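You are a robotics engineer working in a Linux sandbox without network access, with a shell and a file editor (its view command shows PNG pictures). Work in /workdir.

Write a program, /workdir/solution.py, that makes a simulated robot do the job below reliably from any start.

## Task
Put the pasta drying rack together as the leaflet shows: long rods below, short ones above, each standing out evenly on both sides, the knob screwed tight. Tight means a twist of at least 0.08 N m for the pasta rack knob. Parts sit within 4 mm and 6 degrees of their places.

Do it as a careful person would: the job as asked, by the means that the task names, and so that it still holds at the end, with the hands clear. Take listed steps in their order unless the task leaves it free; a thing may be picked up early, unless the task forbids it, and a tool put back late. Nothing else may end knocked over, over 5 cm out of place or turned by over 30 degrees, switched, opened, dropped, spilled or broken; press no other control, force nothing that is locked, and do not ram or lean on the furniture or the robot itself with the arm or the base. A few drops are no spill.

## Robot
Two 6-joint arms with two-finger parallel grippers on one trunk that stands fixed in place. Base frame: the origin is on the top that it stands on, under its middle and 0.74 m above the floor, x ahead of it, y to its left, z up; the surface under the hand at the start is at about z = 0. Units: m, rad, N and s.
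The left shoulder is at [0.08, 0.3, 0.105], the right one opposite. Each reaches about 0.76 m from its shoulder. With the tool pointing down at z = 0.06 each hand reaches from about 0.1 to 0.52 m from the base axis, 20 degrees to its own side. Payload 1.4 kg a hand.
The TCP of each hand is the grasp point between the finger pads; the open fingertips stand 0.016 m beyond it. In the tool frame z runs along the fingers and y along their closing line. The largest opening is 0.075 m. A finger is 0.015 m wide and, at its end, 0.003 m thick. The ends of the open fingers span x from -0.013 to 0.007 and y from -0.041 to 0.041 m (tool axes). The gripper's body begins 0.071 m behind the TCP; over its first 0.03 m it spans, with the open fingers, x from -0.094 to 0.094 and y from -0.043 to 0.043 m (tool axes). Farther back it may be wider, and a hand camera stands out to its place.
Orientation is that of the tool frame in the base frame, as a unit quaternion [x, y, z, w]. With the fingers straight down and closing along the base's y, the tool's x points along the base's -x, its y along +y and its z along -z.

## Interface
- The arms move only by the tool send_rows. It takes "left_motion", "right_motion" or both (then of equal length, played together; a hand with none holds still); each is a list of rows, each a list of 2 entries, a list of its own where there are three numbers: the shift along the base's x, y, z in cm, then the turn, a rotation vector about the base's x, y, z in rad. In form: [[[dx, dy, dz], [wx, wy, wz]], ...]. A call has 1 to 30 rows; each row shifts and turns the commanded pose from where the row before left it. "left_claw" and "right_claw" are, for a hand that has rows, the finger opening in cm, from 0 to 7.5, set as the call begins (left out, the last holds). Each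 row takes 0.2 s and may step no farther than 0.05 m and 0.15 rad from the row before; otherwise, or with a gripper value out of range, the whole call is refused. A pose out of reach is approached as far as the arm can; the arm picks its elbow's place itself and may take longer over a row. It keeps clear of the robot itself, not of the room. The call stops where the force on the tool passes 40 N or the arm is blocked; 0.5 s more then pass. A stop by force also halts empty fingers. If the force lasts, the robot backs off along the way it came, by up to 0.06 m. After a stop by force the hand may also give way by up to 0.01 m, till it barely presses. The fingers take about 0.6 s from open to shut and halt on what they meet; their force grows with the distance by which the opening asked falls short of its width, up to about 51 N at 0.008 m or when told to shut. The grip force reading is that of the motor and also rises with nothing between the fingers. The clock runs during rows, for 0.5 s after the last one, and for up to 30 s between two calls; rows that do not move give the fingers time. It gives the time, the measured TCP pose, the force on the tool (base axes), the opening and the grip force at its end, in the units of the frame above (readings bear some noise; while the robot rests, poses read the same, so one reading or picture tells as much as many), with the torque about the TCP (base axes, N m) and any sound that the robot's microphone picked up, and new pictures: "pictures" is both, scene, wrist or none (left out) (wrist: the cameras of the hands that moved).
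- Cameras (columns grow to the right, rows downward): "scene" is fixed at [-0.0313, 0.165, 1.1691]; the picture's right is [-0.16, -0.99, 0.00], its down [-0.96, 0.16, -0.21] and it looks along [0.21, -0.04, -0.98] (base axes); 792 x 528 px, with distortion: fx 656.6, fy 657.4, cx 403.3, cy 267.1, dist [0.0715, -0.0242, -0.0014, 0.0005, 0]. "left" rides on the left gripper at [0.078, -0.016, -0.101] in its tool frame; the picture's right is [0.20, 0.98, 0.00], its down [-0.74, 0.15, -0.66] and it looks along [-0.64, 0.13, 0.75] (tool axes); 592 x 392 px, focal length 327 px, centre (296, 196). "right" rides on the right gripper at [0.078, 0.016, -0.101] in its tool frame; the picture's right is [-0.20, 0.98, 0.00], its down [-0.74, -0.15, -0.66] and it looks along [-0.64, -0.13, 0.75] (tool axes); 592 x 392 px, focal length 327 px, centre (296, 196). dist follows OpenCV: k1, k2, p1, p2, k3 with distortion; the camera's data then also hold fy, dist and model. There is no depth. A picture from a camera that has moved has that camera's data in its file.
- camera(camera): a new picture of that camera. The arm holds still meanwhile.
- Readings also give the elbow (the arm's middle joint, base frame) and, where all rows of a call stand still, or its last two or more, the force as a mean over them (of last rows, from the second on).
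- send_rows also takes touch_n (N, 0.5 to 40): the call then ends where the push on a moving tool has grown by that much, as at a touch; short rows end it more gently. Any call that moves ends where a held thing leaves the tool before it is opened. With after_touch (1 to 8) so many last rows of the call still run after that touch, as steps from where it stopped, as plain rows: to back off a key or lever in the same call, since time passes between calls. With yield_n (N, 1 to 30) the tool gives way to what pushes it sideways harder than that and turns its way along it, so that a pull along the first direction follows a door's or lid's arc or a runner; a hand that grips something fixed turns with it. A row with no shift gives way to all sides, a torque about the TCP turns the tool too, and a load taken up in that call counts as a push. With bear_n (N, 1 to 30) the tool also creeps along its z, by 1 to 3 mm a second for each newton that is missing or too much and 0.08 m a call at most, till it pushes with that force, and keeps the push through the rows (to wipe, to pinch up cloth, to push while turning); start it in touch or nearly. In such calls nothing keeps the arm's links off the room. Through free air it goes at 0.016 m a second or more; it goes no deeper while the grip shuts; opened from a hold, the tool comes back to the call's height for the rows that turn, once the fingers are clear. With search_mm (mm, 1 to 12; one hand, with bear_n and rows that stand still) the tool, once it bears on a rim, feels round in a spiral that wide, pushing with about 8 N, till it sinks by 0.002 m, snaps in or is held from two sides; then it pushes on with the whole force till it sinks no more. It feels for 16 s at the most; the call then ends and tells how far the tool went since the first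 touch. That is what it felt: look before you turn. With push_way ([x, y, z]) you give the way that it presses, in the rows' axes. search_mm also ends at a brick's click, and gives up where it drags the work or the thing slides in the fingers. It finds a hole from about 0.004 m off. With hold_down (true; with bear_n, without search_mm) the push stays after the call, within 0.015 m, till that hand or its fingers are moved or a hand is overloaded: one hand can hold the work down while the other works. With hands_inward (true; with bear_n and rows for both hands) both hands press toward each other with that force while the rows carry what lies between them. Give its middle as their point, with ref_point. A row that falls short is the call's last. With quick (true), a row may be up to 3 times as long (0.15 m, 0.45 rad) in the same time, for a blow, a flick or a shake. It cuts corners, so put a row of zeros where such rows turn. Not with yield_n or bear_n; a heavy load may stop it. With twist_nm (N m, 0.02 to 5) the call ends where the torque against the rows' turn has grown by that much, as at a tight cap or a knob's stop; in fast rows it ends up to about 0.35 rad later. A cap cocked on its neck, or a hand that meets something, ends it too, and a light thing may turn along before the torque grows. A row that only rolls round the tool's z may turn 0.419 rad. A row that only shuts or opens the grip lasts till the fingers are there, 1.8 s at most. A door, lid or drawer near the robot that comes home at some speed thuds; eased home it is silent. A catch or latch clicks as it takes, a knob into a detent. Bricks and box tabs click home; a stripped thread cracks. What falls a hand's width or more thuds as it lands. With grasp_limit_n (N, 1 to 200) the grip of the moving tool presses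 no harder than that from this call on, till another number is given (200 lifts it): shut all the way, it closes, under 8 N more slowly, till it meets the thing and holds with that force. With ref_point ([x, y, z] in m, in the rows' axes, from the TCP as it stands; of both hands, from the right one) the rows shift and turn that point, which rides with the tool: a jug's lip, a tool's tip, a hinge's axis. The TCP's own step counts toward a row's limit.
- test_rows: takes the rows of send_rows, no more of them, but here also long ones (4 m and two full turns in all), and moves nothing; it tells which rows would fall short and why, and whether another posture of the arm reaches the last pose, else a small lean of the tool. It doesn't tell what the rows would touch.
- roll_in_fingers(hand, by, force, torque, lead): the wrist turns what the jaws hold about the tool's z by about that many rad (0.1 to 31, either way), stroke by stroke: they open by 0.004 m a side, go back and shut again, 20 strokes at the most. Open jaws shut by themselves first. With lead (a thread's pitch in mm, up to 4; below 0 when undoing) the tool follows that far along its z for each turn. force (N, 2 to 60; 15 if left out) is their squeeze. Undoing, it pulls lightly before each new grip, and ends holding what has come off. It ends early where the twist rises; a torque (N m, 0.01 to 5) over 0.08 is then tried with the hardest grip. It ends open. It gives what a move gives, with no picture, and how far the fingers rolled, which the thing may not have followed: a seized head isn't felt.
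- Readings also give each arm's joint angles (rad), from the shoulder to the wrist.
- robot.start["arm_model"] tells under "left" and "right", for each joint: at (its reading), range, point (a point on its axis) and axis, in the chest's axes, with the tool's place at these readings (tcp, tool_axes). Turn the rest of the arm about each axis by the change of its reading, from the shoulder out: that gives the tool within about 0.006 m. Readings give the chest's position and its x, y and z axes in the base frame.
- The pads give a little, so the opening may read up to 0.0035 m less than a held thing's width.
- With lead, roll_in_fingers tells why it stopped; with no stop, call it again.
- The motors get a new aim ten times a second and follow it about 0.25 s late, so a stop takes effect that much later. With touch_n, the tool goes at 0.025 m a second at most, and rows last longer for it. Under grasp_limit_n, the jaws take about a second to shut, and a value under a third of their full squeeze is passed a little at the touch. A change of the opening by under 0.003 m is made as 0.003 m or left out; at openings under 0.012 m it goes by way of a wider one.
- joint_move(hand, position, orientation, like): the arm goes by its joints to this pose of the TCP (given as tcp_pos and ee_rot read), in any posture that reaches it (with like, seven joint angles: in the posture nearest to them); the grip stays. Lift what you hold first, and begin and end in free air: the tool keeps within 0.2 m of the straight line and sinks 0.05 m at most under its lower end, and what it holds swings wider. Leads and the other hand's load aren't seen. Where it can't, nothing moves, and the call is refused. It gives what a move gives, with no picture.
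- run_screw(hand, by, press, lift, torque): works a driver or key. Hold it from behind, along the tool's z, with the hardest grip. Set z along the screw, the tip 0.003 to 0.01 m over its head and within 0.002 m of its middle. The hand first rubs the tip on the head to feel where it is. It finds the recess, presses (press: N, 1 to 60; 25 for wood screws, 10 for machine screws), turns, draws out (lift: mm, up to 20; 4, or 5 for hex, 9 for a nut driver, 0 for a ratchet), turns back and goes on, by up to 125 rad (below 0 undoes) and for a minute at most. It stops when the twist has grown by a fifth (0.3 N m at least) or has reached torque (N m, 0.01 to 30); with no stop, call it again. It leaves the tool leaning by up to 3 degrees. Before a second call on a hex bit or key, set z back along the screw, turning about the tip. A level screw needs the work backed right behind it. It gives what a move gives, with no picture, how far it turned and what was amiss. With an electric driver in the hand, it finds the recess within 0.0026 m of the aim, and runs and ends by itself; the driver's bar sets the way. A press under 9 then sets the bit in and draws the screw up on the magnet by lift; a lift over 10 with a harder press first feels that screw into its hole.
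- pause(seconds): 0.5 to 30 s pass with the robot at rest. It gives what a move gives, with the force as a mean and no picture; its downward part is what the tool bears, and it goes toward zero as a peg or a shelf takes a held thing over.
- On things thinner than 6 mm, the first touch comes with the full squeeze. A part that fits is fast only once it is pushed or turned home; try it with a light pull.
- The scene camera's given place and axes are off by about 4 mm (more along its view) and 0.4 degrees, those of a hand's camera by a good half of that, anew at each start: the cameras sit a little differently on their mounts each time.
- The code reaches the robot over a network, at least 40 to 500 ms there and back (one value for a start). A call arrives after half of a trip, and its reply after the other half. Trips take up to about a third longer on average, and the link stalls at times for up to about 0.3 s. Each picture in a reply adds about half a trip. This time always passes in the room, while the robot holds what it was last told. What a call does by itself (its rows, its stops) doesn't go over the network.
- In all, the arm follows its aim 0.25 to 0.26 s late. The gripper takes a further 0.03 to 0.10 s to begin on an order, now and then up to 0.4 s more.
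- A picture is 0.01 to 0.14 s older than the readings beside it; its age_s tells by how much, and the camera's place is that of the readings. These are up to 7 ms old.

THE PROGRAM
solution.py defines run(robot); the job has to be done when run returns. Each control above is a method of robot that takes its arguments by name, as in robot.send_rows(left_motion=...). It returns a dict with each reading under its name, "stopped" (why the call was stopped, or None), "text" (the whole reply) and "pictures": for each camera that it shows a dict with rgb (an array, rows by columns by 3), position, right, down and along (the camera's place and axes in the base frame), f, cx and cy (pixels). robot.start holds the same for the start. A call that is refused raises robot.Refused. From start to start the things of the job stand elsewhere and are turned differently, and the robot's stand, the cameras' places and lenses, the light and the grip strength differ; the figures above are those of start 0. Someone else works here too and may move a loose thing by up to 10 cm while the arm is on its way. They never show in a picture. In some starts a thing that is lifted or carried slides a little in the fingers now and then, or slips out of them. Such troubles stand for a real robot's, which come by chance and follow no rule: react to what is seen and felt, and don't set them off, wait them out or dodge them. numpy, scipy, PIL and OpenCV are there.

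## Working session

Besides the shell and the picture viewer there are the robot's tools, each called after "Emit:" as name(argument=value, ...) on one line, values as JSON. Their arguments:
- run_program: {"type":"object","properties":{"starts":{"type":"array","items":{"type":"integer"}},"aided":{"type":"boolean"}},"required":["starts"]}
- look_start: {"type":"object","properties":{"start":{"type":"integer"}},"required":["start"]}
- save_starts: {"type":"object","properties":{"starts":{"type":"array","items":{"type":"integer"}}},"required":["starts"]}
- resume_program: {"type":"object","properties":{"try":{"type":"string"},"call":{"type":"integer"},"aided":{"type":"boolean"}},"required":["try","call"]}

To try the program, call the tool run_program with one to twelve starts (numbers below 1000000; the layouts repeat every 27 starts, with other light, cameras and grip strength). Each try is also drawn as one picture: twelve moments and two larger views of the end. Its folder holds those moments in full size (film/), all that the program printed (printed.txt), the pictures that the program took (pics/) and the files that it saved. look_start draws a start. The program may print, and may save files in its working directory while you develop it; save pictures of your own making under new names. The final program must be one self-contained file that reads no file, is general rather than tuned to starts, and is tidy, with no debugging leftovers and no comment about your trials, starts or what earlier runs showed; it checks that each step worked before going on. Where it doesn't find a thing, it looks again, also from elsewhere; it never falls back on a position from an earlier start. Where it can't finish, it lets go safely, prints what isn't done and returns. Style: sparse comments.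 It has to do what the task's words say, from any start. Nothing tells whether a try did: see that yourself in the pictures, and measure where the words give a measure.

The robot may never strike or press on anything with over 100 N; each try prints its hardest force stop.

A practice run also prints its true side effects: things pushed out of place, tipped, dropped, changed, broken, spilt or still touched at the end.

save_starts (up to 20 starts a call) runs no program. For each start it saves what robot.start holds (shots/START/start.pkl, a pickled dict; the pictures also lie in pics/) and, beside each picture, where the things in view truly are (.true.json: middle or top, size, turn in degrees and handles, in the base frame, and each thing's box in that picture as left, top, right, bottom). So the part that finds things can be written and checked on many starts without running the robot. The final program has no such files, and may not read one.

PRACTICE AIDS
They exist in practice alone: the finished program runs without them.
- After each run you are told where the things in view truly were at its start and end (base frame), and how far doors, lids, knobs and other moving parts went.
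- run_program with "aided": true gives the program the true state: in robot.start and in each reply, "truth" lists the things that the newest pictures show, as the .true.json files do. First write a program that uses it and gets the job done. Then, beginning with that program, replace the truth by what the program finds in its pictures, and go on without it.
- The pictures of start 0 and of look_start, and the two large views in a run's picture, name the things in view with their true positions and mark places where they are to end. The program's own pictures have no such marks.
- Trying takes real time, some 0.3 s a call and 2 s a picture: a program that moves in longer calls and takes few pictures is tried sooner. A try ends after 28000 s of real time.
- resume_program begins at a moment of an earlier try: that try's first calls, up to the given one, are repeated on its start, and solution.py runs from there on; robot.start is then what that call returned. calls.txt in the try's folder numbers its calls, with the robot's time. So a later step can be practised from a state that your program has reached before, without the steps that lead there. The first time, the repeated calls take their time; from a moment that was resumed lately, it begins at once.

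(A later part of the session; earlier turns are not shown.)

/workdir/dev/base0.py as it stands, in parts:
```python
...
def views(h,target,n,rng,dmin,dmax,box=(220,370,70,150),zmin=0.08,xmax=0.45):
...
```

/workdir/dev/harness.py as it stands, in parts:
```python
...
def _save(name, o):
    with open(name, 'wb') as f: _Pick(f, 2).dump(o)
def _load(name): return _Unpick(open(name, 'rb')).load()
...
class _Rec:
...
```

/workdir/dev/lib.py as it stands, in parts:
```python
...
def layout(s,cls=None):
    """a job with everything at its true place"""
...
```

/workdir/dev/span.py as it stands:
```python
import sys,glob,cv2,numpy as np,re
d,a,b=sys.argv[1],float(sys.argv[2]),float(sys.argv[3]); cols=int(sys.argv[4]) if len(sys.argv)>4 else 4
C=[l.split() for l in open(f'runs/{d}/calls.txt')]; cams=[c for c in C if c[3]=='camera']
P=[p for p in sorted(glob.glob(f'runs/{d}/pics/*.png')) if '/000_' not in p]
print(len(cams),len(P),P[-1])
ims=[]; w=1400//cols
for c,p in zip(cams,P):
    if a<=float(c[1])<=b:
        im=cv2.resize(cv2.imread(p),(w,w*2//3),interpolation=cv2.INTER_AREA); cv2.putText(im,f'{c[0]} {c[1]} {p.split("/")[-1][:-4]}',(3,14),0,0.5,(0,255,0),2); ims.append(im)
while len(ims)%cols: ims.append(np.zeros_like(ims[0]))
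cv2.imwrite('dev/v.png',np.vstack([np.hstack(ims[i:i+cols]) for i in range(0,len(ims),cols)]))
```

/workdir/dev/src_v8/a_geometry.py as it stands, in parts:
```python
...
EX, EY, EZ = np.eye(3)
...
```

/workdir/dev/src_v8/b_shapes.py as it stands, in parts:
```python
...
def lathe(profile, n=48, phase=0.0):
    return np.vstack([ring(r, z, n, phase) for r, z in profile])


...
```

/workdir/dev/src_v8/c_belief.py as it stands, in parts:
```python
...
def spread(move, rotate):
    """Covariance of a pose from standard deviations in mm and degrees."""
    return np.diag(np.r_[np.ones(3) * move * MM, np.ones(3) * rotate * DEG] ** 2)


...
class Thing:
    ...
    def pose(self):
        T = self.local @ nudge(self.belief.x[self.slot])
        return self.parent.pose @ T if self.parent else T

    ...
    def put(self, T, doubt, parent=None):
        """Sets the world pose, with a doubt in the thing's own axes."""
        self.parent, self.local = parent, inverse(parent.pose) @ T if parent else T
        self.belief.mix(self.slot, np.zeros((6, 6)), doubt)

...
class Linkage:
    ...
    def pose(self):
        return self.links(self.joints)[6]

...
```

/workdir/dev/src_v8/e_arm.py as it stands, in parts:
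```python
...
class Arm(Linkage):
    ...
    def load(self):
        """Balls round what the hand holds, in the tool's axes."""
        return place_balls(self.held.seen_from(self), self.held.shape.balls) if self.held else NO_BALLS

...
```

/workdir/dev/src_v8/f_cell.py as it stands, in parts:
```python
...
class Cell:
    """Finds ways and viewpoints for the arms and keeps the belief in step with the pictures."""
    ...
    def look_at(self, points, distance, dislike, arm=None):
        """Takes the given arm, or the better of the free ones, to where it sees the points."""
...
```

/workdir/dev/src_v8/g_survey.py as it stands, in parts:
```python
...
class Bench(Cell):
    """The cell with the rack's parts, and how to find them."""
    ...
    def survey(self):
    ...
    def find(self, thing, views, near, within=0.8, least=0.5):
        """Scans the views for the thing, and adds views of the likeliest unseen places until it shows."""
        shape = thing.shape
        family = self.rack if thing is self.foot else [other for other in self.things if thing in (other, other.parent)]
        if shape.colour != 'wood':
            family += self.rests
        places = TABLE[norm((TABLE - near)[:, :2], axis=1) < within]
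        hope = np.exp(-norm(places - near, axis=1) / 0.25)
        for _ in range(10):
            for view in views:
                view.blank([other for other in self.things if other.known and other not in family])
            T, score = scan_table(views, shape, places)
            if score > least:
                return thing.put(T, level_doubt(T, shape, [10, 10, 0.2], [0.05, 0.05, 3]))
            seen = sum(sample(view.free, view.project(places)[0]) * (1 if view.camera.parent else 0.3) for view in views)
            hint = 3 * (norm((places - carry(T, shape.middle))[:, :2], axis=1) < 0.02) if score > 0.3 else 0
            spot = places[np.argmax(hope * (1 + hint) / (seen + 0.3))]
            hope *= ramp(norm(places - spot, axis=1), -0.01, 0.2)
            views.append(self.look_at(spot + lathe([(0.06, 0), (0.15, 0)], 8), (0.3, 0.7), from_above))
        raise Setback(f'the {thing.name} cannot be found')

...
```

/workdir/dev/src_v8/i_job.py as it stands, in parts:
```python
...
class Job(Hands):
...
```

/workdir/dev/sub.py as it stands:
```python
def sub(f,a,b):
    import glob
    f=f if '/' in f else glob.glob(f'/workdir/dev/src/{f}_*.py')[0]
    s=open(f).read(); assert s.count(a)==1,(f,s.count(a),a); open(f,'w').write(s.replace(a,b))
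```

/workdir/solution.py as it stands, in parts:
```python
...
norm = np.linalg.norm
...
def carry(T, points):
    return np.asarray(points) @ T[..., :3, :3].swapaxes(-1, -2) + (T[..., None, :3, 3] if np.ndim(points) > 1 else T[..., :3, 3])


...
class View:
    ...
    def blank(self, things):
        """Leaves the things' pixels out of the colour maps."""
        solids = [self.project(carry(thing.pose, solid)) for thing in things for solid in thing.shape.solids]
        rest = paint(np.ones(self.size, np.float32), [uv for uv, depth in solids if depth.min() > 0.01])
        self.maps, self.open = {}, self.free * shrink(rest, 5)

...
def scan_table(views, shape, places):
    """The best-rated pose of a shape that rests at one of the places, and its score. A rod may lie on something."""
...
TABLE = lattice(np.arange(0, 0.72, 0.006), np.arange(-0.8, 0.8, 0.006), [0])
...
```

View /workdir/dev/v.png

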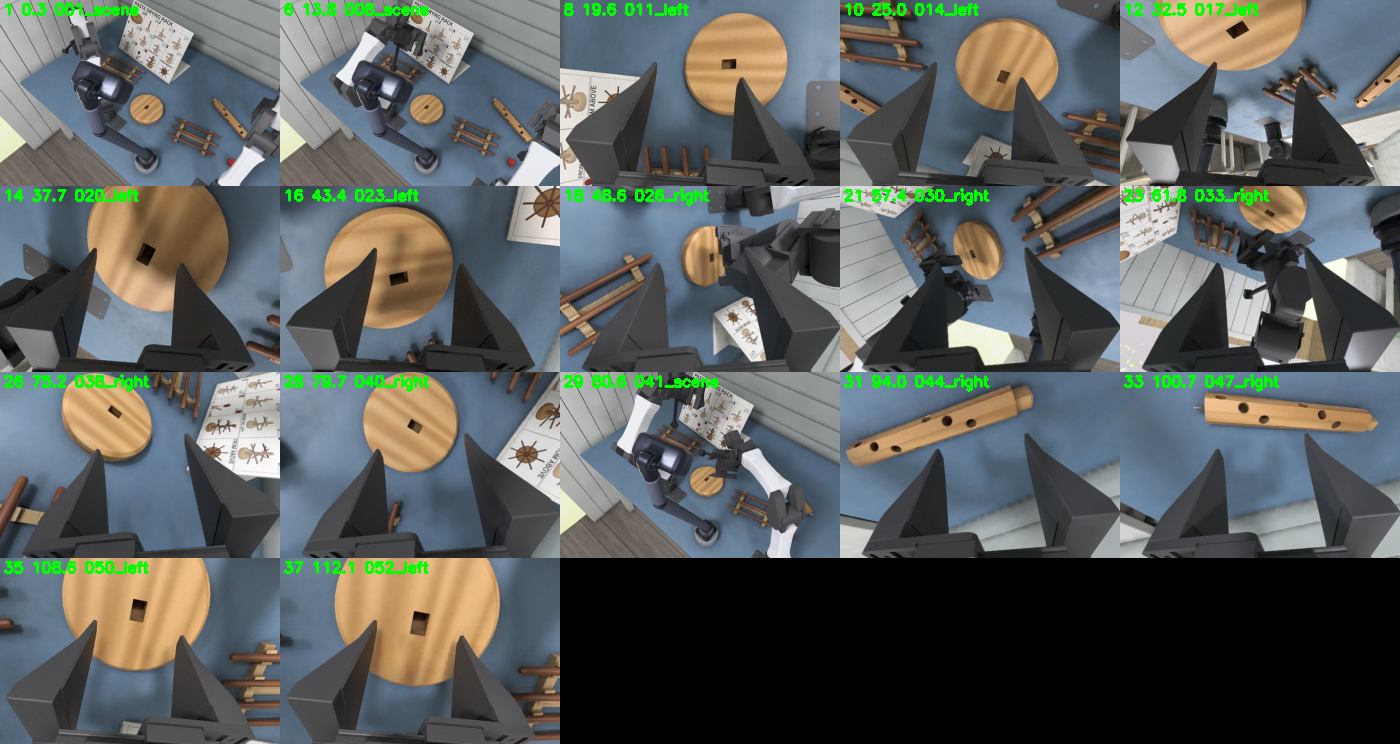

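```bash
cd /workdir; grep -n "def scan_table" -A28 dev/src/d_vision.py; cat > dev/x14.py <<'E'
def run(robot):
    try:
        b = Job(_Rec(robot)); keep = {}
        _find = Bench.find
        def find(s, thing, views, *a, **k):
            if thing is s.rests[0]: keep['views'] = views[:]
            return _find(s, thing, views, *a, **k)
        Bench.find = find
        b.survey(); m = b.foot.pose[:3, 3]
        keep['close'] = [b.look_at(m + side * EY + lathe([(0.06, 0), (0.15, 0)], 8), (0.3, 0.7), from_above) for side in (0.3, -0.3)]
        for v in keep['views'] + keep['close']: v.likeness, v.maps = {}, {}
        _save('survey.pkl', (b, keep))
    except Exception: print(_tb.format_exc()[-300:])
E
dev/mk.sh dev/x14.py; for r in runs/04[023]*; do python - $r <<'E'
import json,sys,glob
f=sorted(glob.glob(sys.argv[1]+'/pics/*scene.json'))[0]; print(sys.argv[1][5:],[round(x,2) for x in json.load(open(f))['position']],end='; ')
E
done
```

```text
301:def scan_table(views, shape, places):
302-    """The best-rated pose of a shape that rests at one of the places, and its score. A rod may lie on something."""
303-    propped = isinstance(shape, Rod)
304-    resting = slide(Z, 0.008 * propped) @ shape.restings[0]
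305-    centre = carry(resting, shape.probes[shape.probes[:, 3] > 0, :3]).mean(0)
306-    seen = sum(sample(view.map(shape.colour), view.project(places + centre)[0]) for view in views)
307-    places = places[seen[:, 0] > 0.3 * seen[:, 1] + 0.05]
308-    if not len(places):
309-        return None, 0
310-    places = np.random.default_rng(0).permutation(places)[:900]
311-    scores = np.array([rate(views, shape, shift(places) @ turn(Z, yaw) @ resting) for yaw in shape.yaws])
312-    found = []
313-    for j in np.argsort(-scores.max(0))[:4]:
314-        T = shift(places[j]) @ turn(Z, shape.yaws[scores[:, j].argmax()]) @ resting
315-        doubt = level_doubt(T, shape, [9, 9, 10 * propped], 3 * np.array([propped, propped, len(shape.yaws) > 1]))
316-        step, score = polish(views, shape, T, doubt, 5 + 5 * propped)
317-        found.append((T @ nudge(step), score))
318-    return max(found, key=lambda find: find[1])
319-
320-
040_start115 [0.16, 0.7, 0.84]; 040_start116 [-0.15, -0.61, 0.95]; 040_start118 [-0.09, 0.01, 0.63]; 040_start120 [-0.22, 0.78, 0.86]; 040_start125 [-0.19, -0.16, 1.42]; 040_start128 [-0.08, 0.42, 1.44]; 040_start132 [-0.02, 0.82, 0.98]; 040_start134 [-0.22, 0.6, 0.91]; 040_start28 [-0.69, -0.79, 0.48]; 040_start60 [-0.22, -0.78, 1.2]; 042_start136 [-0.3, -0.68, 0.38]; 042_start137 [-0.09, 0.67, 0.85]; 042_start138 [-0.23, -0.62, 1.13]; 042_start139 [-0.2, 0.66, 1.25]; 042_start140 [-0.72, -0.69, 0.9]; 042_start141 [-0.26, -0.96, 1.01]; 042_start142 [0.01, 0.26, 1.08]; 042_start143 [-0.17, -0.61, 0.94]; 042_start144 [-0.14, -0.59, 0.75]; 042_start145 [-0.34, -0.68, 0.38]; 042_start146 [-0.23, 0.75, 0.63]; 042_start147 [0.15, 1.06, 0.7]; 043_start148 [-0.18, 0.67, 0.9]; 043_start149 [-0.27, -0.23, 1.0]; 043_start150 [-0.02, 0.57, 0.93]; 043_start151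 [-0.47, -0.34, 0.65]; 043_start152 [-0.09, -0.01, 0.63]; 043_start153 [-0.23, -0.74, 1.15]; 043_start154 [-0.3, -0.59, 0.7]; 043_start155 [0.2, 0.83, 0.83]; 043_start156 [0.02, 0.29, 1.16]; 043_start157 [-0.67, -1.01, 1.4]; 043_start158 [-1.01, 0.38, 1.36]; 043_start159 [0.03, 0.85, 0.96]; 
```

```bash
cd /workdir; tail -16 solution.py | head -3
```

```text
        before = s.read.copy(); r = _send(s, aims, *a, **k)
        log('      send', s.name[0], len(aims), 'lead', np.round((joints_for(s.side, aims[-2]) - before) * 1e3, 1), 'rest', np.round((joints_for(s.side, aims[-1]) - before) * 1e3, 1), 'went', np.round((s.read - before) * 1e3, 1)); return r
    Arm.send = send
```

Emit:
run_program(starts=[149,1001,1002,1003,1004,1005,1006,1007], aided=true)

```text
start 149: the program ran to its end; ended at 98 s after 33 calls; force stops 0; side effects: none; picture: runs/044_start149/film.png
truly, at the start (base frame, m): pasta rack foot middle [0.21, 0.175, 0.015], turned -180.0 degrees; pasta rack post middle [0.427, -0.178, 0.017], turned -151.0 degrees; long drying rod middle [0.227, 0.468, 0.018], turned -81.0 degrees; long drying rod middle [0.272, 0.476, 0.018], turned -81.0 degrees; long drying rod middle [0.318, 0.483, 0.018], turned -81.0 degrees; long drying rod middle [0.363, 0.491, 0.018], turned -81.0 degrees; short drying rod middle [0.192, -0.099, 0.018], turned -76.0 degrees; short drying rod middle [0.237, -0.088, 0.018], turned -76.0 degrees; short drying rod middle [0.282, -0.077, 0.018], turned -76.0 degrees; pasta rack knob middle [0.238, -0.277, 0.016], turned -113.0 degrees; long rod rest middle [0.295, 0.479, 0.009], turned -81.0 degrees; short rod rest middle [0.237, -0.088, 0.009], turned -76.0 degrees; pasta rack leaflet middle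 [0.529, 0.393, 0.133], turned -94.0 degrees
truly, at the end (base frame, m): pasta rack foot middle [0.21, 0.175, 0.015], turned -180.0 degrees; pasta rack post middle [0.427, -0.178, 0.017], turned -151.0 degrees; long drying rod middle [0.227, 0.468, 0.018], turned -81.0 degrees; long drying rod middle [0.272, 0.476, 0.018], turned -81.0 degrees; long drying rod middle [0.318, 0.483, 0.018], turned -81.0 degrees; long drying rod middle [0.363, 0.491, 0.018], turned -81.0 degrees; short drying rod middle [0.192, -0.099, 0.018], turned -76.0 degrees; short drying rod middle [0.237, -0.088, 0.018], turned -76.0 degrees; short drying rod middle [0.282, -0.077, 0.018], turned -76.0 degrees; pasta rack knob middle [0.238, -0.277, 0.016], turned -113.0 degrees; long rod rest middle [0.295, 0.479, 0.009], turned -81.0 degrees; short rod rest middle [0.237, -0.088, 0.009], turned -76.0 degrees; pasta rack leaflet middle [0.529, 0.393, 0.133], turned -94.0 degrees

start 1001: the program ran to its end; ended at 77 s after 32 calls; force stops 0; side effects: none; picture: runs/044_start1001/film.png
truly, at the start (base frame, m): pasta rack foot middle [0.256, 0.055, 0.015], turned -67.0 degrees; pasta rack post middle [0.479, -0.242, 0.017], turned -105.0 degrees; long drying rod middle [0.251, 0.33, 0.018], turned -74.0 degrees; long drying rod middle [0.295, 0.343, 0.018], turned -74.0 degrees; long drying rod middle [0.339, 0.356, 0.018], turned -74.0 degrees; long drying rod middle [0.383, 0.369, 0.018], turned -74.0 degrees; short drying rod middle [0.173, -0.24, 0.018], turned -73.0 degrees; short drying rod middle [0.217, -0.226, 0.018], turned -73.0 degrees; short drying rod middle [0.261, -0.212, 0.018], turned -73.0 degrees; pasta rack knob middle [0.196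, -0.45, 0.016], turned -162.0 degrees; long rod rest middle [0.317, 0.349, 0.009], turned -74.0 degrees; short rod rest middle [0.217, -0.226, 0.009], turned -73.0 degrees; pasta rack leaflet middle [0.664, 0.257, 0.133], turned -96.0 degrees
truly, at the end (base frame, m): pasta rack foot middle [0.256, 0.055, 0.015], turned -67.0 degrees; pasta rack post middle [0.479, -0.242, 0.017], turned -105.0 degrees; long drying rod middle [0.251, 0.33, 0.018], turned -74.0 degrees; long drying rod middle [0.295, 0.343, 0.018], turned -74.0 degrees; long drying rod middle [0.339, 0.356, 0.018], turned -74.0 degrees; long drying rod middle [0.383, 0.369, 0.018], turned -74.0 degrees; short drying rod middle [0.173, -0.24, 0.018], turned -73.0 degrees; short drying rod middle [0.217, -0.226, 0.018], turned -73.0 degrees; short drying rod middle [0.261, -0.212, 0.018], turned -73.0 degrees; pasta rack knob middle [0.196, -0.45, 0.016], turned -162.0 degrees; short rod rest middle [0.217, -0.226, 0.009], turned -73.0 degrees; long rod rest middle [0.317, 0.349, 0.009], turned -74.0 degrees; pasta rack leaflet middle [0.664, 0.257, 0.133], turned -96.0 degrees

start 1002: the program ran to its end; ended at 89 s after 34 calls; force stops 0; side effects: none; picture: runs/044_start1002/film.png
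truly, at the start (base frame, m): pasta rack foot middle [0.317, 0.25, 0.015], turned -69.0 degrees; pasta rack post middle [0.426, -0.048, 0.017], turned -117.0 degrees; long drying rod middle [0.307, 0.524, 0.018], turned -71.0 degrees; long drying rod middle [0.35, 0.539, 0.018], turned -71.0 degrees; long drying rod middle [0.394, 0.554, 0.018], turned -71.0 degrees; long drying rod middle [0.437, 0.569, 0.018], turned -71.0 degrees; short drying rod middle [0.144, -0.025, 0.018], turned -66.0 degrees; short drying rod middle [0.186, -0.006, 0.018], turned -66.0 degrees; short drying rod middle [0.228, 0.013, 0.018], turned -66.0 degrees; pasta rack knob middle [0.593, 0.107, 0.016], turned 50.0 degrees; long rod rest middle [0.372, 0.547, 0.009], turned -71.0 degrees; short rod rest middle [0.186, -0.006, 0.009], turned -66.0 degrees
truly, at the end (base frame, m): pasta rack foot middle [0.317, 0.25, 0.015], turned -69.0 degrees; pasta rack post middle [0.426, -0.048, 0.017], turned -117.0 degrees; long drying rod middle [0.307, 0.524, 0.018], turned -71.0 degrees; long drying rod middle [0.35, 0.539, 0.018], turned -71.0 degrees; long drying rod middle [0.394, 0.554, 0.018], turned -71.0 degrees; long drying rod middle [0.437, 0.569, 0.018], turned -71.0 degrees; short drying rod middle [0.144, -0.025, 0.018], turned -66.0 degrees; short drying rod middle [0.186, -0.006, 0.018], turned -66.0 degrees; short drying rod middle [0.228, 0.013, 0.018], turned -66.0 degrees; pasta rack knob middle [0.593, 0.107, 0.016], turned 50.0 degrees; short rod rest middle [0.186, -0.006, 0.009], turned -66.0 degrees; long rod rest middle [0.372, 0.547, 0.009], turned -71.0 degrees

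start 1003: the program ran to its end; ended at 99 s after 36 calls; force stops 0; side effects: none; picture: runs/044_start1003/film.png
truly, at the start (base frame, m): pasta rack foot middle [0.22, 0.058, 0.015], turned -101.0 degrees; pasta rack post middle [0.43, -0.195, 0.017], turned -147.0 degrees; long drying rod middle [0.202, 0.328, 0.018], turned -81.0 degrees; long drying rod middle [0.247, 0.335, 0.018], turned -81.0 degrees; long drying rod middle [0.292, 0.343, 0.018], turned -81.0 degrees; long drying rod middle [0.338, 0.35, 0.018], turned -81.0 degrees; short drying rod middle [0.186, -0.231, 0.018], turned -81.0 degrees; short drying rod middle [0.231, -0.223, 0.018], turned -81.0 degrees; short drying rod middle [0.276, -0.216, 0.018], turned -81.0 degrees; pasta rack knob middle [0.255, -0.398, 0.016], turned 63.0 degrees; long rod rest middle [0.27, 0.339, 0.009], turned -81.0 degrees; pasta rack leaflet middle [0.579, 0.241, 0.133], turned -84.0 degrees; short rod rest middle [0.231, -0.223, 0.009], turned -81.0 degrees
truly, at the end (base frame, m): pasta rack foot middle [0.22, 0.058, 0.015], turned -101.0 degrees; pasta rack post middle [0.43, -0.195, 0.017], turned -147.0 degrees; long drying rod middle [0.202, 0.328, 0.018], turned -81.0 degrees; long drying rod middle [0.247, 0.335, 0.018], turned -81.0 degrees; long drying rod middle [0.292, 0.343, 0.018], turned -81.0 degrees; long drying rod middle [0.338, 0.35, 0.018], turned -81.0 degrees; short drying rod middle [0.186, -0.231, 0.018], turned -81.0 degrees; short drying rod middle [0.231, -0.223, 0.018], turned -81.0 degrees; short drying rod middle [0.276, -0.216, 0.018], turned -81.0 degrees; pasta rack knob middle [0.255, -0.398, 0.016], turned 63.0 degrees; short rod rest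 middle [0.231, -0.223, 0.009], turned -81.0 degrees

start 1004: the program ran to its end; ended at 105 s after 34 calls; force stops 0; side effects: none; picture: runs/044_start1004/film.png
truly, at the start (base frame, m): pasta rack foot middle [0.246, -0.085, 0.015], turned -124.0 degrees; pasta rack post middle [0.465, -0.353, 0.017], turned -127.0 degrees; long drying rod middle [0.162, 0.197, 0.018], turned -78.0 degrees; long drying rod middle [0.207, 0.207, 0.018], turned -78.0 degrees; long drying rod middle [0.252, 0.216, 0.018], turned -78.0 degrees; long drying rod middle [0.298, 0.225, 0.018], turned -78.0 degrees; short drying rod middle [0.257, -0.363, 0.018], turned -66.0 degrees; short drying rod middle [0.299, -0.344, 0.018], turned -66.0 degrees; short drying rod middle [0.341, -0.326, 0.018], turned -66.0 degrees; pasta rack knob middle [0.352, -0.49, 0.016], turned 134.0 degrees; short rod rest middle [0.299, -0.344, 0.009], turned -66.0 degrees; pasta rack leaflet middle [0.558, 0.167, 0.133], turned -105.0 degrees; long rod rest middle [0.23, 0.211, 0.009], turned -78.0 degrees
truly, at the end (base frame, m): pasta rack foot middle [0.246, -0.085, 0.015], turned -124.0 degrees; pasta rack post middle [0.465, -0.353, 0.017], turned -127.0 degrees; long drying rod middle [0.162, 0.197, 0.018], turned -78.0 degrees; long drying rod middle [0.207, 0.207, 0.018], turned -78.0 degrees; long drying rod middle [0.252, 0.216, 0.018], turned -78.0 degrees; long drying rod middle [0.298, 0.225, 0.018], turned -78.0 degrees; short drying rod middle [0.257, -0.363, 0.018], turned -66.0 degrees; short drying rod middle [0.299, -0.344, 0.018], turned -66.0 degrees; short drying rod middle [0.341, -0.326, 0.018], turned -66.0 degrees; pasta rack knob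 middle [0.352, -0.49, 0.016], turned 134.0 degrees; short rod rest middle [0.299, -0.344, 0.009], turned -66.0 degrees

start 1005: the program ran to its end; ended at 181 s after 51 calls; force stops 0; side effects: none; picture: runs/044_start1005/film.png
truly, at the start (base frame, m): pasta rack foot middle [0.191, 0.043, 0.015], turned -59.0 degrees; pasta rack post middle [0.458, -0.225, 0.017], turned -139.0 degrees; long drying rod middle [0.213, 0.342, 0.018], turned -76.0 degrees; long drying rod middle [0.258, 0.353, 0.018], turned -76.0 degrees; long drying rod middle [0.302, 0.364, 0.018], turned -76.0 degrees; long drying rod middle [0.347, 0.375, 0.018], turned -76.0 degrees; short drying rod middle [0.253, -0.223, 0.018], turned -124.0 degrees; short drying rod middle [0.291, -0.249, 0.018], turned -124.0 degrees; short drying rod middle [0.329, -0.275, 0.018], turned -124.0 degrees; pasta rack knob middle [0.356, -0.495, 0.016], turned 121.0 degrees; short rod rest middle [0.291, -0.249, 0.009], turned -124.0 degrees; long rod rest middle [0.28, 0.359, 0.009], turned -76.0 degrees; pasta rack leaflet middle [0.598, 0.163, 0.133], turned -77.0 degrees
truly, at the end (base frame, m): pasta rack foot middle [0.191, 0.043, 0.015], turned -59.0 degrees; pasta rack post middle [0.458, -0.225, 0.017], turned -139.0 degrees; long drying rod middle [0.213, 0.342, 0.018], turned -76.0 degrees; long drying rod middle [0.258, 0.353, 0.018], turned -76.0 degrees; long drying rod middle [0.302, 0.364, 0.018], turned -76.0 degrees; long drying rod middle [0.347, 0.375, 0.018], turned -76.0 degrees; short drying rod middle [0.253, -0.223, 0.018], turned -124.0 degrees; short drying rod middle [0.291, -0.249, 0.018], turned -124.0 degrees; short drying rod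 middle [0.329, -0.275, 0.018], turned -124.0 degrees; pasta rack knob middle [0.356, -0.495, 0.016], turned 121.0 degrees; long rod rest middle [0.28, 0.359, 0.009], turned -76.0 degrees; short rod rest middle [0.291, -0.249, 0.009], turned -124.0 degrees; pasta rack leaflet middle [0.598, 0.163, 0.133], turned -77.0 degrees

start 1006: the program ran to its end; ended at 92 s after 34 calls; force stops 0; side effects: none; picture: runs/044_start1006/film.png
truly, at the start (base frame, m): pasta rack foot middle [0.198, 0.002, 0.015], turned 59.0 degrees; pasta rack post middle [0.517, -0.246, 0.017], turned -150.0 degrees; long drying rod middle [0.204, 0.309, 0.018], turned -100.0 degrees; long drying rod middle [0.249, 0.301, 0.018], turned -100.0 degrees; long drying rod middle [0.294, 0.293, 0.018], turned -100.0 degrees; long drying rod middle [0.34, 0.285, 0.018], turned -100.0 degrees; short drying rod middle [0.25, -0.248, 0.018], turned -99.0 degrees; short drying rod middle [0.295, -0.255, 0.018], turned -99.0 degrees; short drying rod middle [0.341, -0.262, 0.018], turned -99.0 degrees; pasta rack knob middle [0.293, -0.435, 0.016], turned 43.0 degrees; short rod rest middle [0.295, -0.255, 0.009], turned -99.0 degrees; long rod rest middle [0.272, 0.297, 0.009], turned -100.0 degrees; pasta rack leaflet middle [0.587, 0.222, 0.133], turned -108.0 degrees
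truly, at the end (base frame, m): pasta rack foot middle [0.198, 0.002, 0.015], turned 59.0 degrees; pasta rack post middle [0.517, -0.246, 0.017], turned -150.0 degrees; long drying rod middle [0.204, 0.309, 0.018], turned -100.0 degrees; long drying rod middle [0.249, 0.301, 0.018], turned -100.0 degrees; long drying rod middle [0.294, 0.293, 0.018], turned -100.0 degrees; long drying rod middle [0.34, 0.285, 0.018], turned -100.0 degrees; short drying rod middle [0.25, -0.248, 0.018], turned -99.0 degrees; short drying rod middle [0.295, -0.255, 0.018], turned -99.0 degrees; short drying rod middle [0.341, -0.262, 0.018], turned -99.0 degrees; pasta rack knob middle [0.293, -0.435, 0.016], turned 43.0 degrees; short rod rest middle [0.295, -0.255, 0.009], turned -99.0 degrees; long rod rest middle [0.272, 0.297, 0.009], turned -100.0 degrees; pasta rack leaflet middle [0.587, 0.222, 0.133], turned -108.0 degrees

start 1007: the program ran to its end; ended at 83 s after 33 calls; force stops 0; side effects: none; picture: runs/044_start1007/film.png
truly, at the start (base frame, m): pasta rack foot middle [0.289, -0.047, 0.015], turned -22.0 degrees; pasta rack post middle [0.443, -0.4, 0.017], turned -120.0 degrees; long drying rod middle [0.222, 0.267, 0.018], turned -89.0 degrees; long drying rod middle [0.268, 0.267, 0.018], turned -89.0 degrees; long drying rod middle [0.314, 0.268, 0.018], turned -89.0 degrees; long drying rod middle [0.36, 0.269, 0.018], turned -89.0 degrees; short drying rod middle [0.26, -0.299, 0.018], turned -94.0 degrees; short drying rod middle [0.306, -0.302, 0.018], turned -94.0 degrees; short drying rod middle [0.352, -0.305, 0.018], turned -94.0 degrees; pasta rack knob middle [0.188, -0.264, 0.016], turned 68.0 degrees; short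 rod rest middle [0.306, -0.302, 0.009], turned -94.0 degrees; long rod rest middle [0.291, 0.268, 0.009], turned -89.0 degrees; pasta rack leaflet middle [0.583, 0.047, 0.133], turned -93.0 degrees
truly, at the end (base frame, m): pasta rack foot middle [0.289, -0.047, 0.015], turned -22.0 degrees; pasta rack post middle [0.443, -0.4, 0.017], turned -120.0 degrees; long drying rod middle [0.222, 0.267, 0.018], turned -89.0 degrees; long drying rod middle [0.268, 0.267, 0.018], turned -89.0 degrees; long drying rod middle [0.314, 0.268, 0.018], turned -89.0 degrees; long drying rod middle [0.36, 0.269, 0.018], turned -89.0 degrees; short drying rod middle [0.26, -0.299, 0.018], turned -94.0 degrees; short drying rod middle [0.306, -0.302, 0.018], turned -94.0 degrees; short drying rod middle [0.352, -0.305, 0.018], turned -94.0 degrees; pasta rack knob middle [0.188, -0.264, 0.016], turned 68.0 degrees; short rod rest middle [0.306, -0.302, 0.009], turned -94.0 degrees; long rod rest middle [0.291, 0.268, 0.009], turned -89.0 degrees; pasta rack leaflet middle [0.583, 0.047, 0.133], turned -93.0 degrees
```

```bash
cd /workdir; cp dev/solution_042.py solution.py; cat > dev/t83.py <<'E'
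exec(open('/workdir/dev/lib.py').read())
for r in sorted(glob.glob('runs/044*')):
    n=int(r.split('start')[1]); b,k=_load(r+'/survey.pkl'); t=layout(n%27)
    mid=lambda rest:carry(rest.pose,rest.shape.solids[0]).mean(0)
    out=[f'{n} cam {np.round(b.scene_camera.pose[:3,3],2)} err',[round(norm(mid(x)-mid(y))*1e3) for x,y in zip(b.rests,t.rests)],
         [round(norm((carry(x.pose,x.shape.middle)-(carry(y.pose,y.shape.middle)))[:2])*1e3) for x,y in ((b.post,t.post),(b.knob,t.knob),(b.leaflet,t.leaflet))]]
    for v in k['views']+k['close']: v.blank([b.foot,b.leaflet])
    for name,V in (('old',lambda j:k['views']),('close',lambda j:[k['close'][j]]),('all',lambda j:k['views']+k['close'])):
        out.append('\n     '+name)
        for i,j in ((0,0),(0,1),(1,1),(1,0)):
            pl=TABLE[norm((TABLE-mid(t.rests[j]))[:,:2],axis=1)<0.14]; T,s=scan_table(V(j),b.rests[i].shape,pl)
            e=norm(carry(T,b.rests[i].shape.solids[0]).mean(0)-mid(t.rests[j]))*1e3 if s else -1
            out.append(f"{'LS'[i]}@{'LS'[j]} {s:.2f}({e:.0f})")
    print(*out,flush=True)
E
time python dev/t83.py
```

```text
1001 cam [ 0.01 -0.08  1.13] err [7, 1] [2, 3, 2] 
     old L@L 0.59(7) L@S 0.43(25) S@S 0.70(1) S@L 0.62(51) 
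     close L@L 0.64(2) L@S 0.24(33) S@S 0.46(5) S@L 0.71(41) 
     all L@L 0.62(4) L@S 0.42(37) S@S 0.71(1) S@L 0.56(50)
1002 cam [-0.27 -0.48  0.68] err [5, 5] [13, 9, 11] 
     old L@L 0.71(5) L@S 0.40(43) S@S 0.73(5) S@L 0.77(40) 
     close L@L 0.97(3) L@S 0.38(29) S@S 0.61(6) S@L 0.80(46) 
     all L@L 0.74(3) L@S 0.42(48) S@S 0.73(5) S@L 0.64(44)
1003 cam [-0.14 -0.57  0.82] err [6, 2] [9, 2, 14] 
     old L@L 0.76(6) L@S 0.47(31) S@S 0.80(2) S@L 0.64(39) 
     close L@L 0.60(5) L@S 0.43(29) S@S 0.74(7) S@L 0.62(42) 
     all L@L 0.75(7) L@S 0.46(31) S@S 0.78(2) S@L 0.61(44)
1004 cam [-0.42 -0.66  0.67] err [6, 3] [3, 3, 12] 
     old L@L 0.68(6) L@S 0.36(45) S@S 0.59(3) S@L 0.58(47) 
     close L@L 0.76(4) L@S 0.39(46) S@S 0.69(4) S@L 0.75(44) 
     all L@L 0.75(5) L@S 0.38(42) S@S 0.63(2) S@L 0.65(51)
1005 cam [-0.55 -1.16  1.25] err [2, 2] [5, 6, 10] 
     old L@L 0.41(6) L@S 0.35(33) S@S 0.61(5) S@L 0.41(42) 
     close L@L 0.48(4) L@S 0.40(27) S@S 0.56(53) S@L 0.63(43) 
     all L@L 0.33(17) L@S 0.38(33) S@S 0.67(3) S@L 0.42(44)
1006 cam [0.08 0.7  0.83] err [3, 3] [0, 2, 9] 
     old L@L 0.76(3) L@S 0.34(43) S@S 0.63(3) S@L 0.58(42) 
     close L@L 0.67(1) L@S 0.41(33) S@S 0.69(2) S@L 0.68(46) 
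     all L@L 0.76(1) L@S 0.41(45) S@S 0.74(2) S@L 0.58(45)
1007 cam [-0.21 -0.65  0.88] err [3, 2] [2, 4, 1] 
     old L@L 0.68(3) L@S 0.47(32) S@S 0.82(2) S@L 0.54(40) 
     close L@L 0.55(1) L@S 0.35(47) S@S 0.61(14) S@L 0.56(45) 
     all L@L 0.72(3) L@S 0.47(32) S@S 0.83(2) S@L 0.57(47)
149 cam [-0.27 -0.23  1.  ] err [3, 2] [7, 4, 20] 
     old L@L 0.56(3) L@S 0.52(28) S@S 0.94(2) S@L 0.55(45) 
     close L@L 0.51(11) L@S 0.42(43) S@S 0.78(4) S@L 0.52(45) 
     all L@L 0.60(8) L@S 0.51(28) S@S 0.93(2) S@L 0.60(47)
real	2m2.763s
user	2m1.996s
sys	0m0.546s
```

```bash
cd /workdir; cat dev/sub.py; python - <<'E'
exec(open('/workdir/dev/sub.py').read())
sub('g','''            T, score = scan_table(views, shape, places)
''','''            T, score = scan_table(views, shape, places)
            if thing in self.rests and score < least + 0.12:  # far off, so weak a match may be the other row
                T, score = scan_table(views, shape, places[norm(places - near, axis=1) < 0.36])
''')
E
cat > dev/t84.py <<'E'
exec(open('/workdir/dev/lib.py').read())
d=[]
for n in range(27):
    t=layout(n); m=t.foot.pose[:3,3]; L,S=[r.pose[:3,3] for r in t.rests]
    d.append([norm(L-m-0.3*EY),norm(S-m+0.3*EY),norm(S-m-0.3*EY)])
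print('own row at most',np.max(d,0)[:2],'short row from the long side at least',np.min(d,0)[2])
mid=lambda rest:carry(rest.pose,rest.shape.solids[0]).mean(0)
class Look(Exception): pass
def look(s,p,*a): raise Look(np.round(p.mean(0)[:2],2))
Cell.look_at=look
for r in sorted(glob.glob('runs/044*')):
    n=int(r.split('start')[1]); t=layout(n%27)
    for pick in [slice(None)]+[slice(0,2),slice(1,2)]*(n==149):
        b,k=_load(r+'/survey.pkl'); out=[]
        for x in b.rods+b.rests+[b.post,b.knob]: x.known=False
        try:
            for rest,tr,rods,side in zip(b.rests,t.rests,(b.rods[:4],b.rods[4:]),(1,-1)):
                b.find(rest,k['views'][pick],b.foot.pose[:3,3]+0.3*side*EY); out.append(round(norm(mid(rest)-mid(tr))*1e3))
                for rod,T in zip(rods,rest.pose@rest.shape.seats): rod.put(T,spread(1,1),rest)
        except Look as e: out.append(f'looks at {e}, true {np.round(mid(tr)[:2],2)}')
        print(n,pick,out,flush=True)
E
time python dev/t84.py
```

```text
def sub(f,a,b):
    import glob
    f=f if '/' in f else glob.glob(f'/workdir/dev/src/{f}_*.py')[0]
    s=open(f).read(); assert s.count(a)==1,(f,s.count(a),a); open(f,'w').write(s.replace(a,b))
own row at most [0.1618 0.2555] short row from the long side at least 0.4665543912557249
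Traceback (most recent call last):
  File "/workdir/dev/t84.py", line 15, in <module>
    for x in b.rods+b.rests+[b.post,b.knob]: x.known=False
                                             ^^^^^^^
AttributeError: property 'known' of 'Thing' object has no setter

real	0m1.269s
user	0m1.054s
sys	0m0.152s
```

```bash
cd /workdir; python dev/span.py 043_start154 1745 1891 5
```

```text
233 233 runs/043_start154/pics/779_right.png
```

View /workdir/dev/v.png

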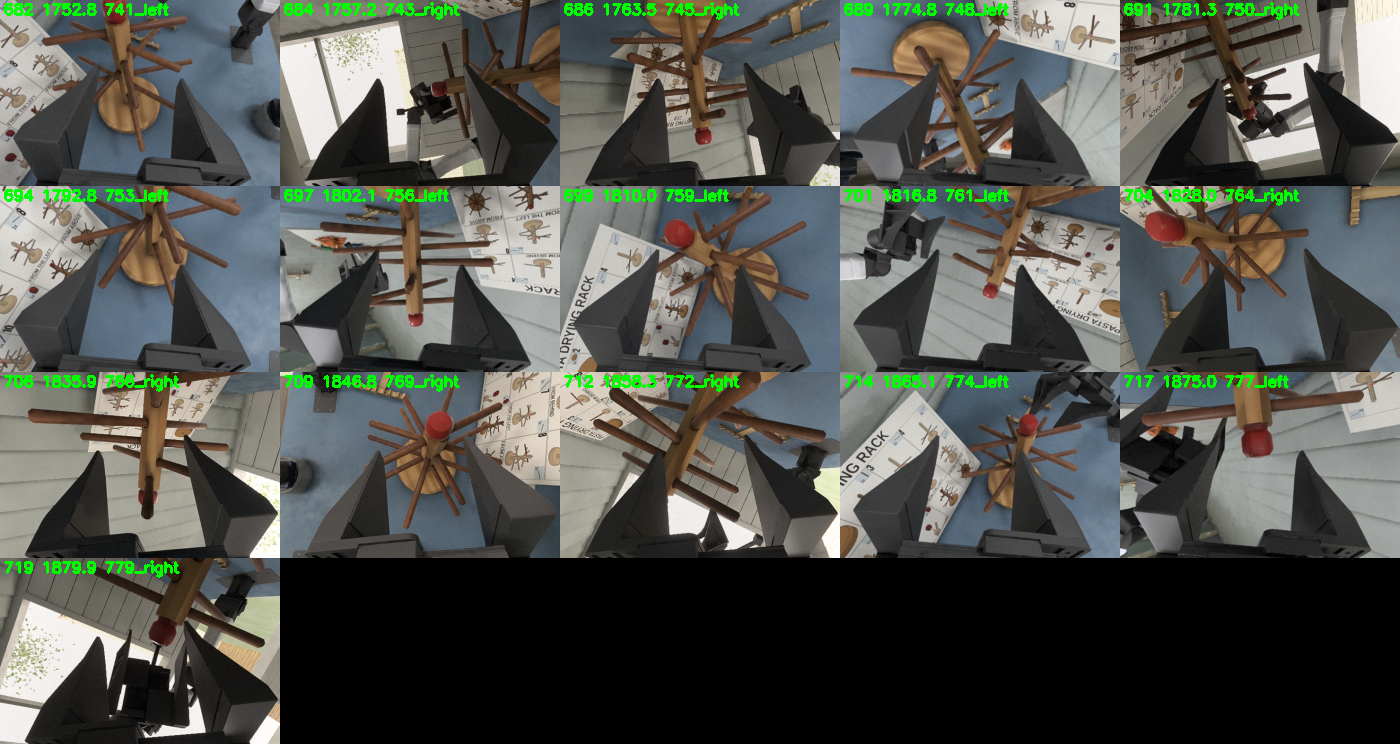

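```bash
cd /workdir; grep -n "def known" -A3 dev/src/c_belief.py; sed -i 's/x.known=False/x.local=None; x.parent=None/' dev/t84.py; time python dev/t84.py
```

```text
60:    def known(self):
61-        return self.local is not None
62-
63-    @property
own row at most [0.1618 0.2555] short row from the long side at least 0.4665543912557249
1001 slice(None, None, None) [7, 1]
1002 slice(None, None, None) [5, 5]
1003 slice(None, None, None) [6, 2]
1004 slice(None, None, None) [6, 3]
1005 slice(None, None, None) ['looks at [0.11 0.37], true [0.28 0.36]']
1006 slice(None, None, None) [3, 3]
1007 slice(None, None, None) [3, 2]
149 slice(None, None, None) [3, 2]
149 slice(0, 2, None) ['looks at [0.23 0.47], true [0.29 0.48]']
149 slice(1, 2, None) ['looks at [0.23 0.47], true [0.29 0.48]']
real	0m47.666s
user	0m48.684s
sys	0m1.504s
```

```bash
cd /workdir; cat dev/src/*.py > solution.py; cp solution.py dev/solution_045.py; diff dev/solution_042.py solution.py; python dev/lint.py; python -c "import solution; print('ok')"
```

```text
1437a1438,1439
>             if thing in self.rests and score < least + 0.12:  # far off, so weak a match may be the other row
>                 T, score = scan_table(views, shape, places[norm(places - near, axis=1) < 0.36])
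unused ['_', 'run']
local unused marks {'eye'}
local unused spare_bite {'hold'}
local unused marks {'eye'}
2174 lines; longest 137
ok
```

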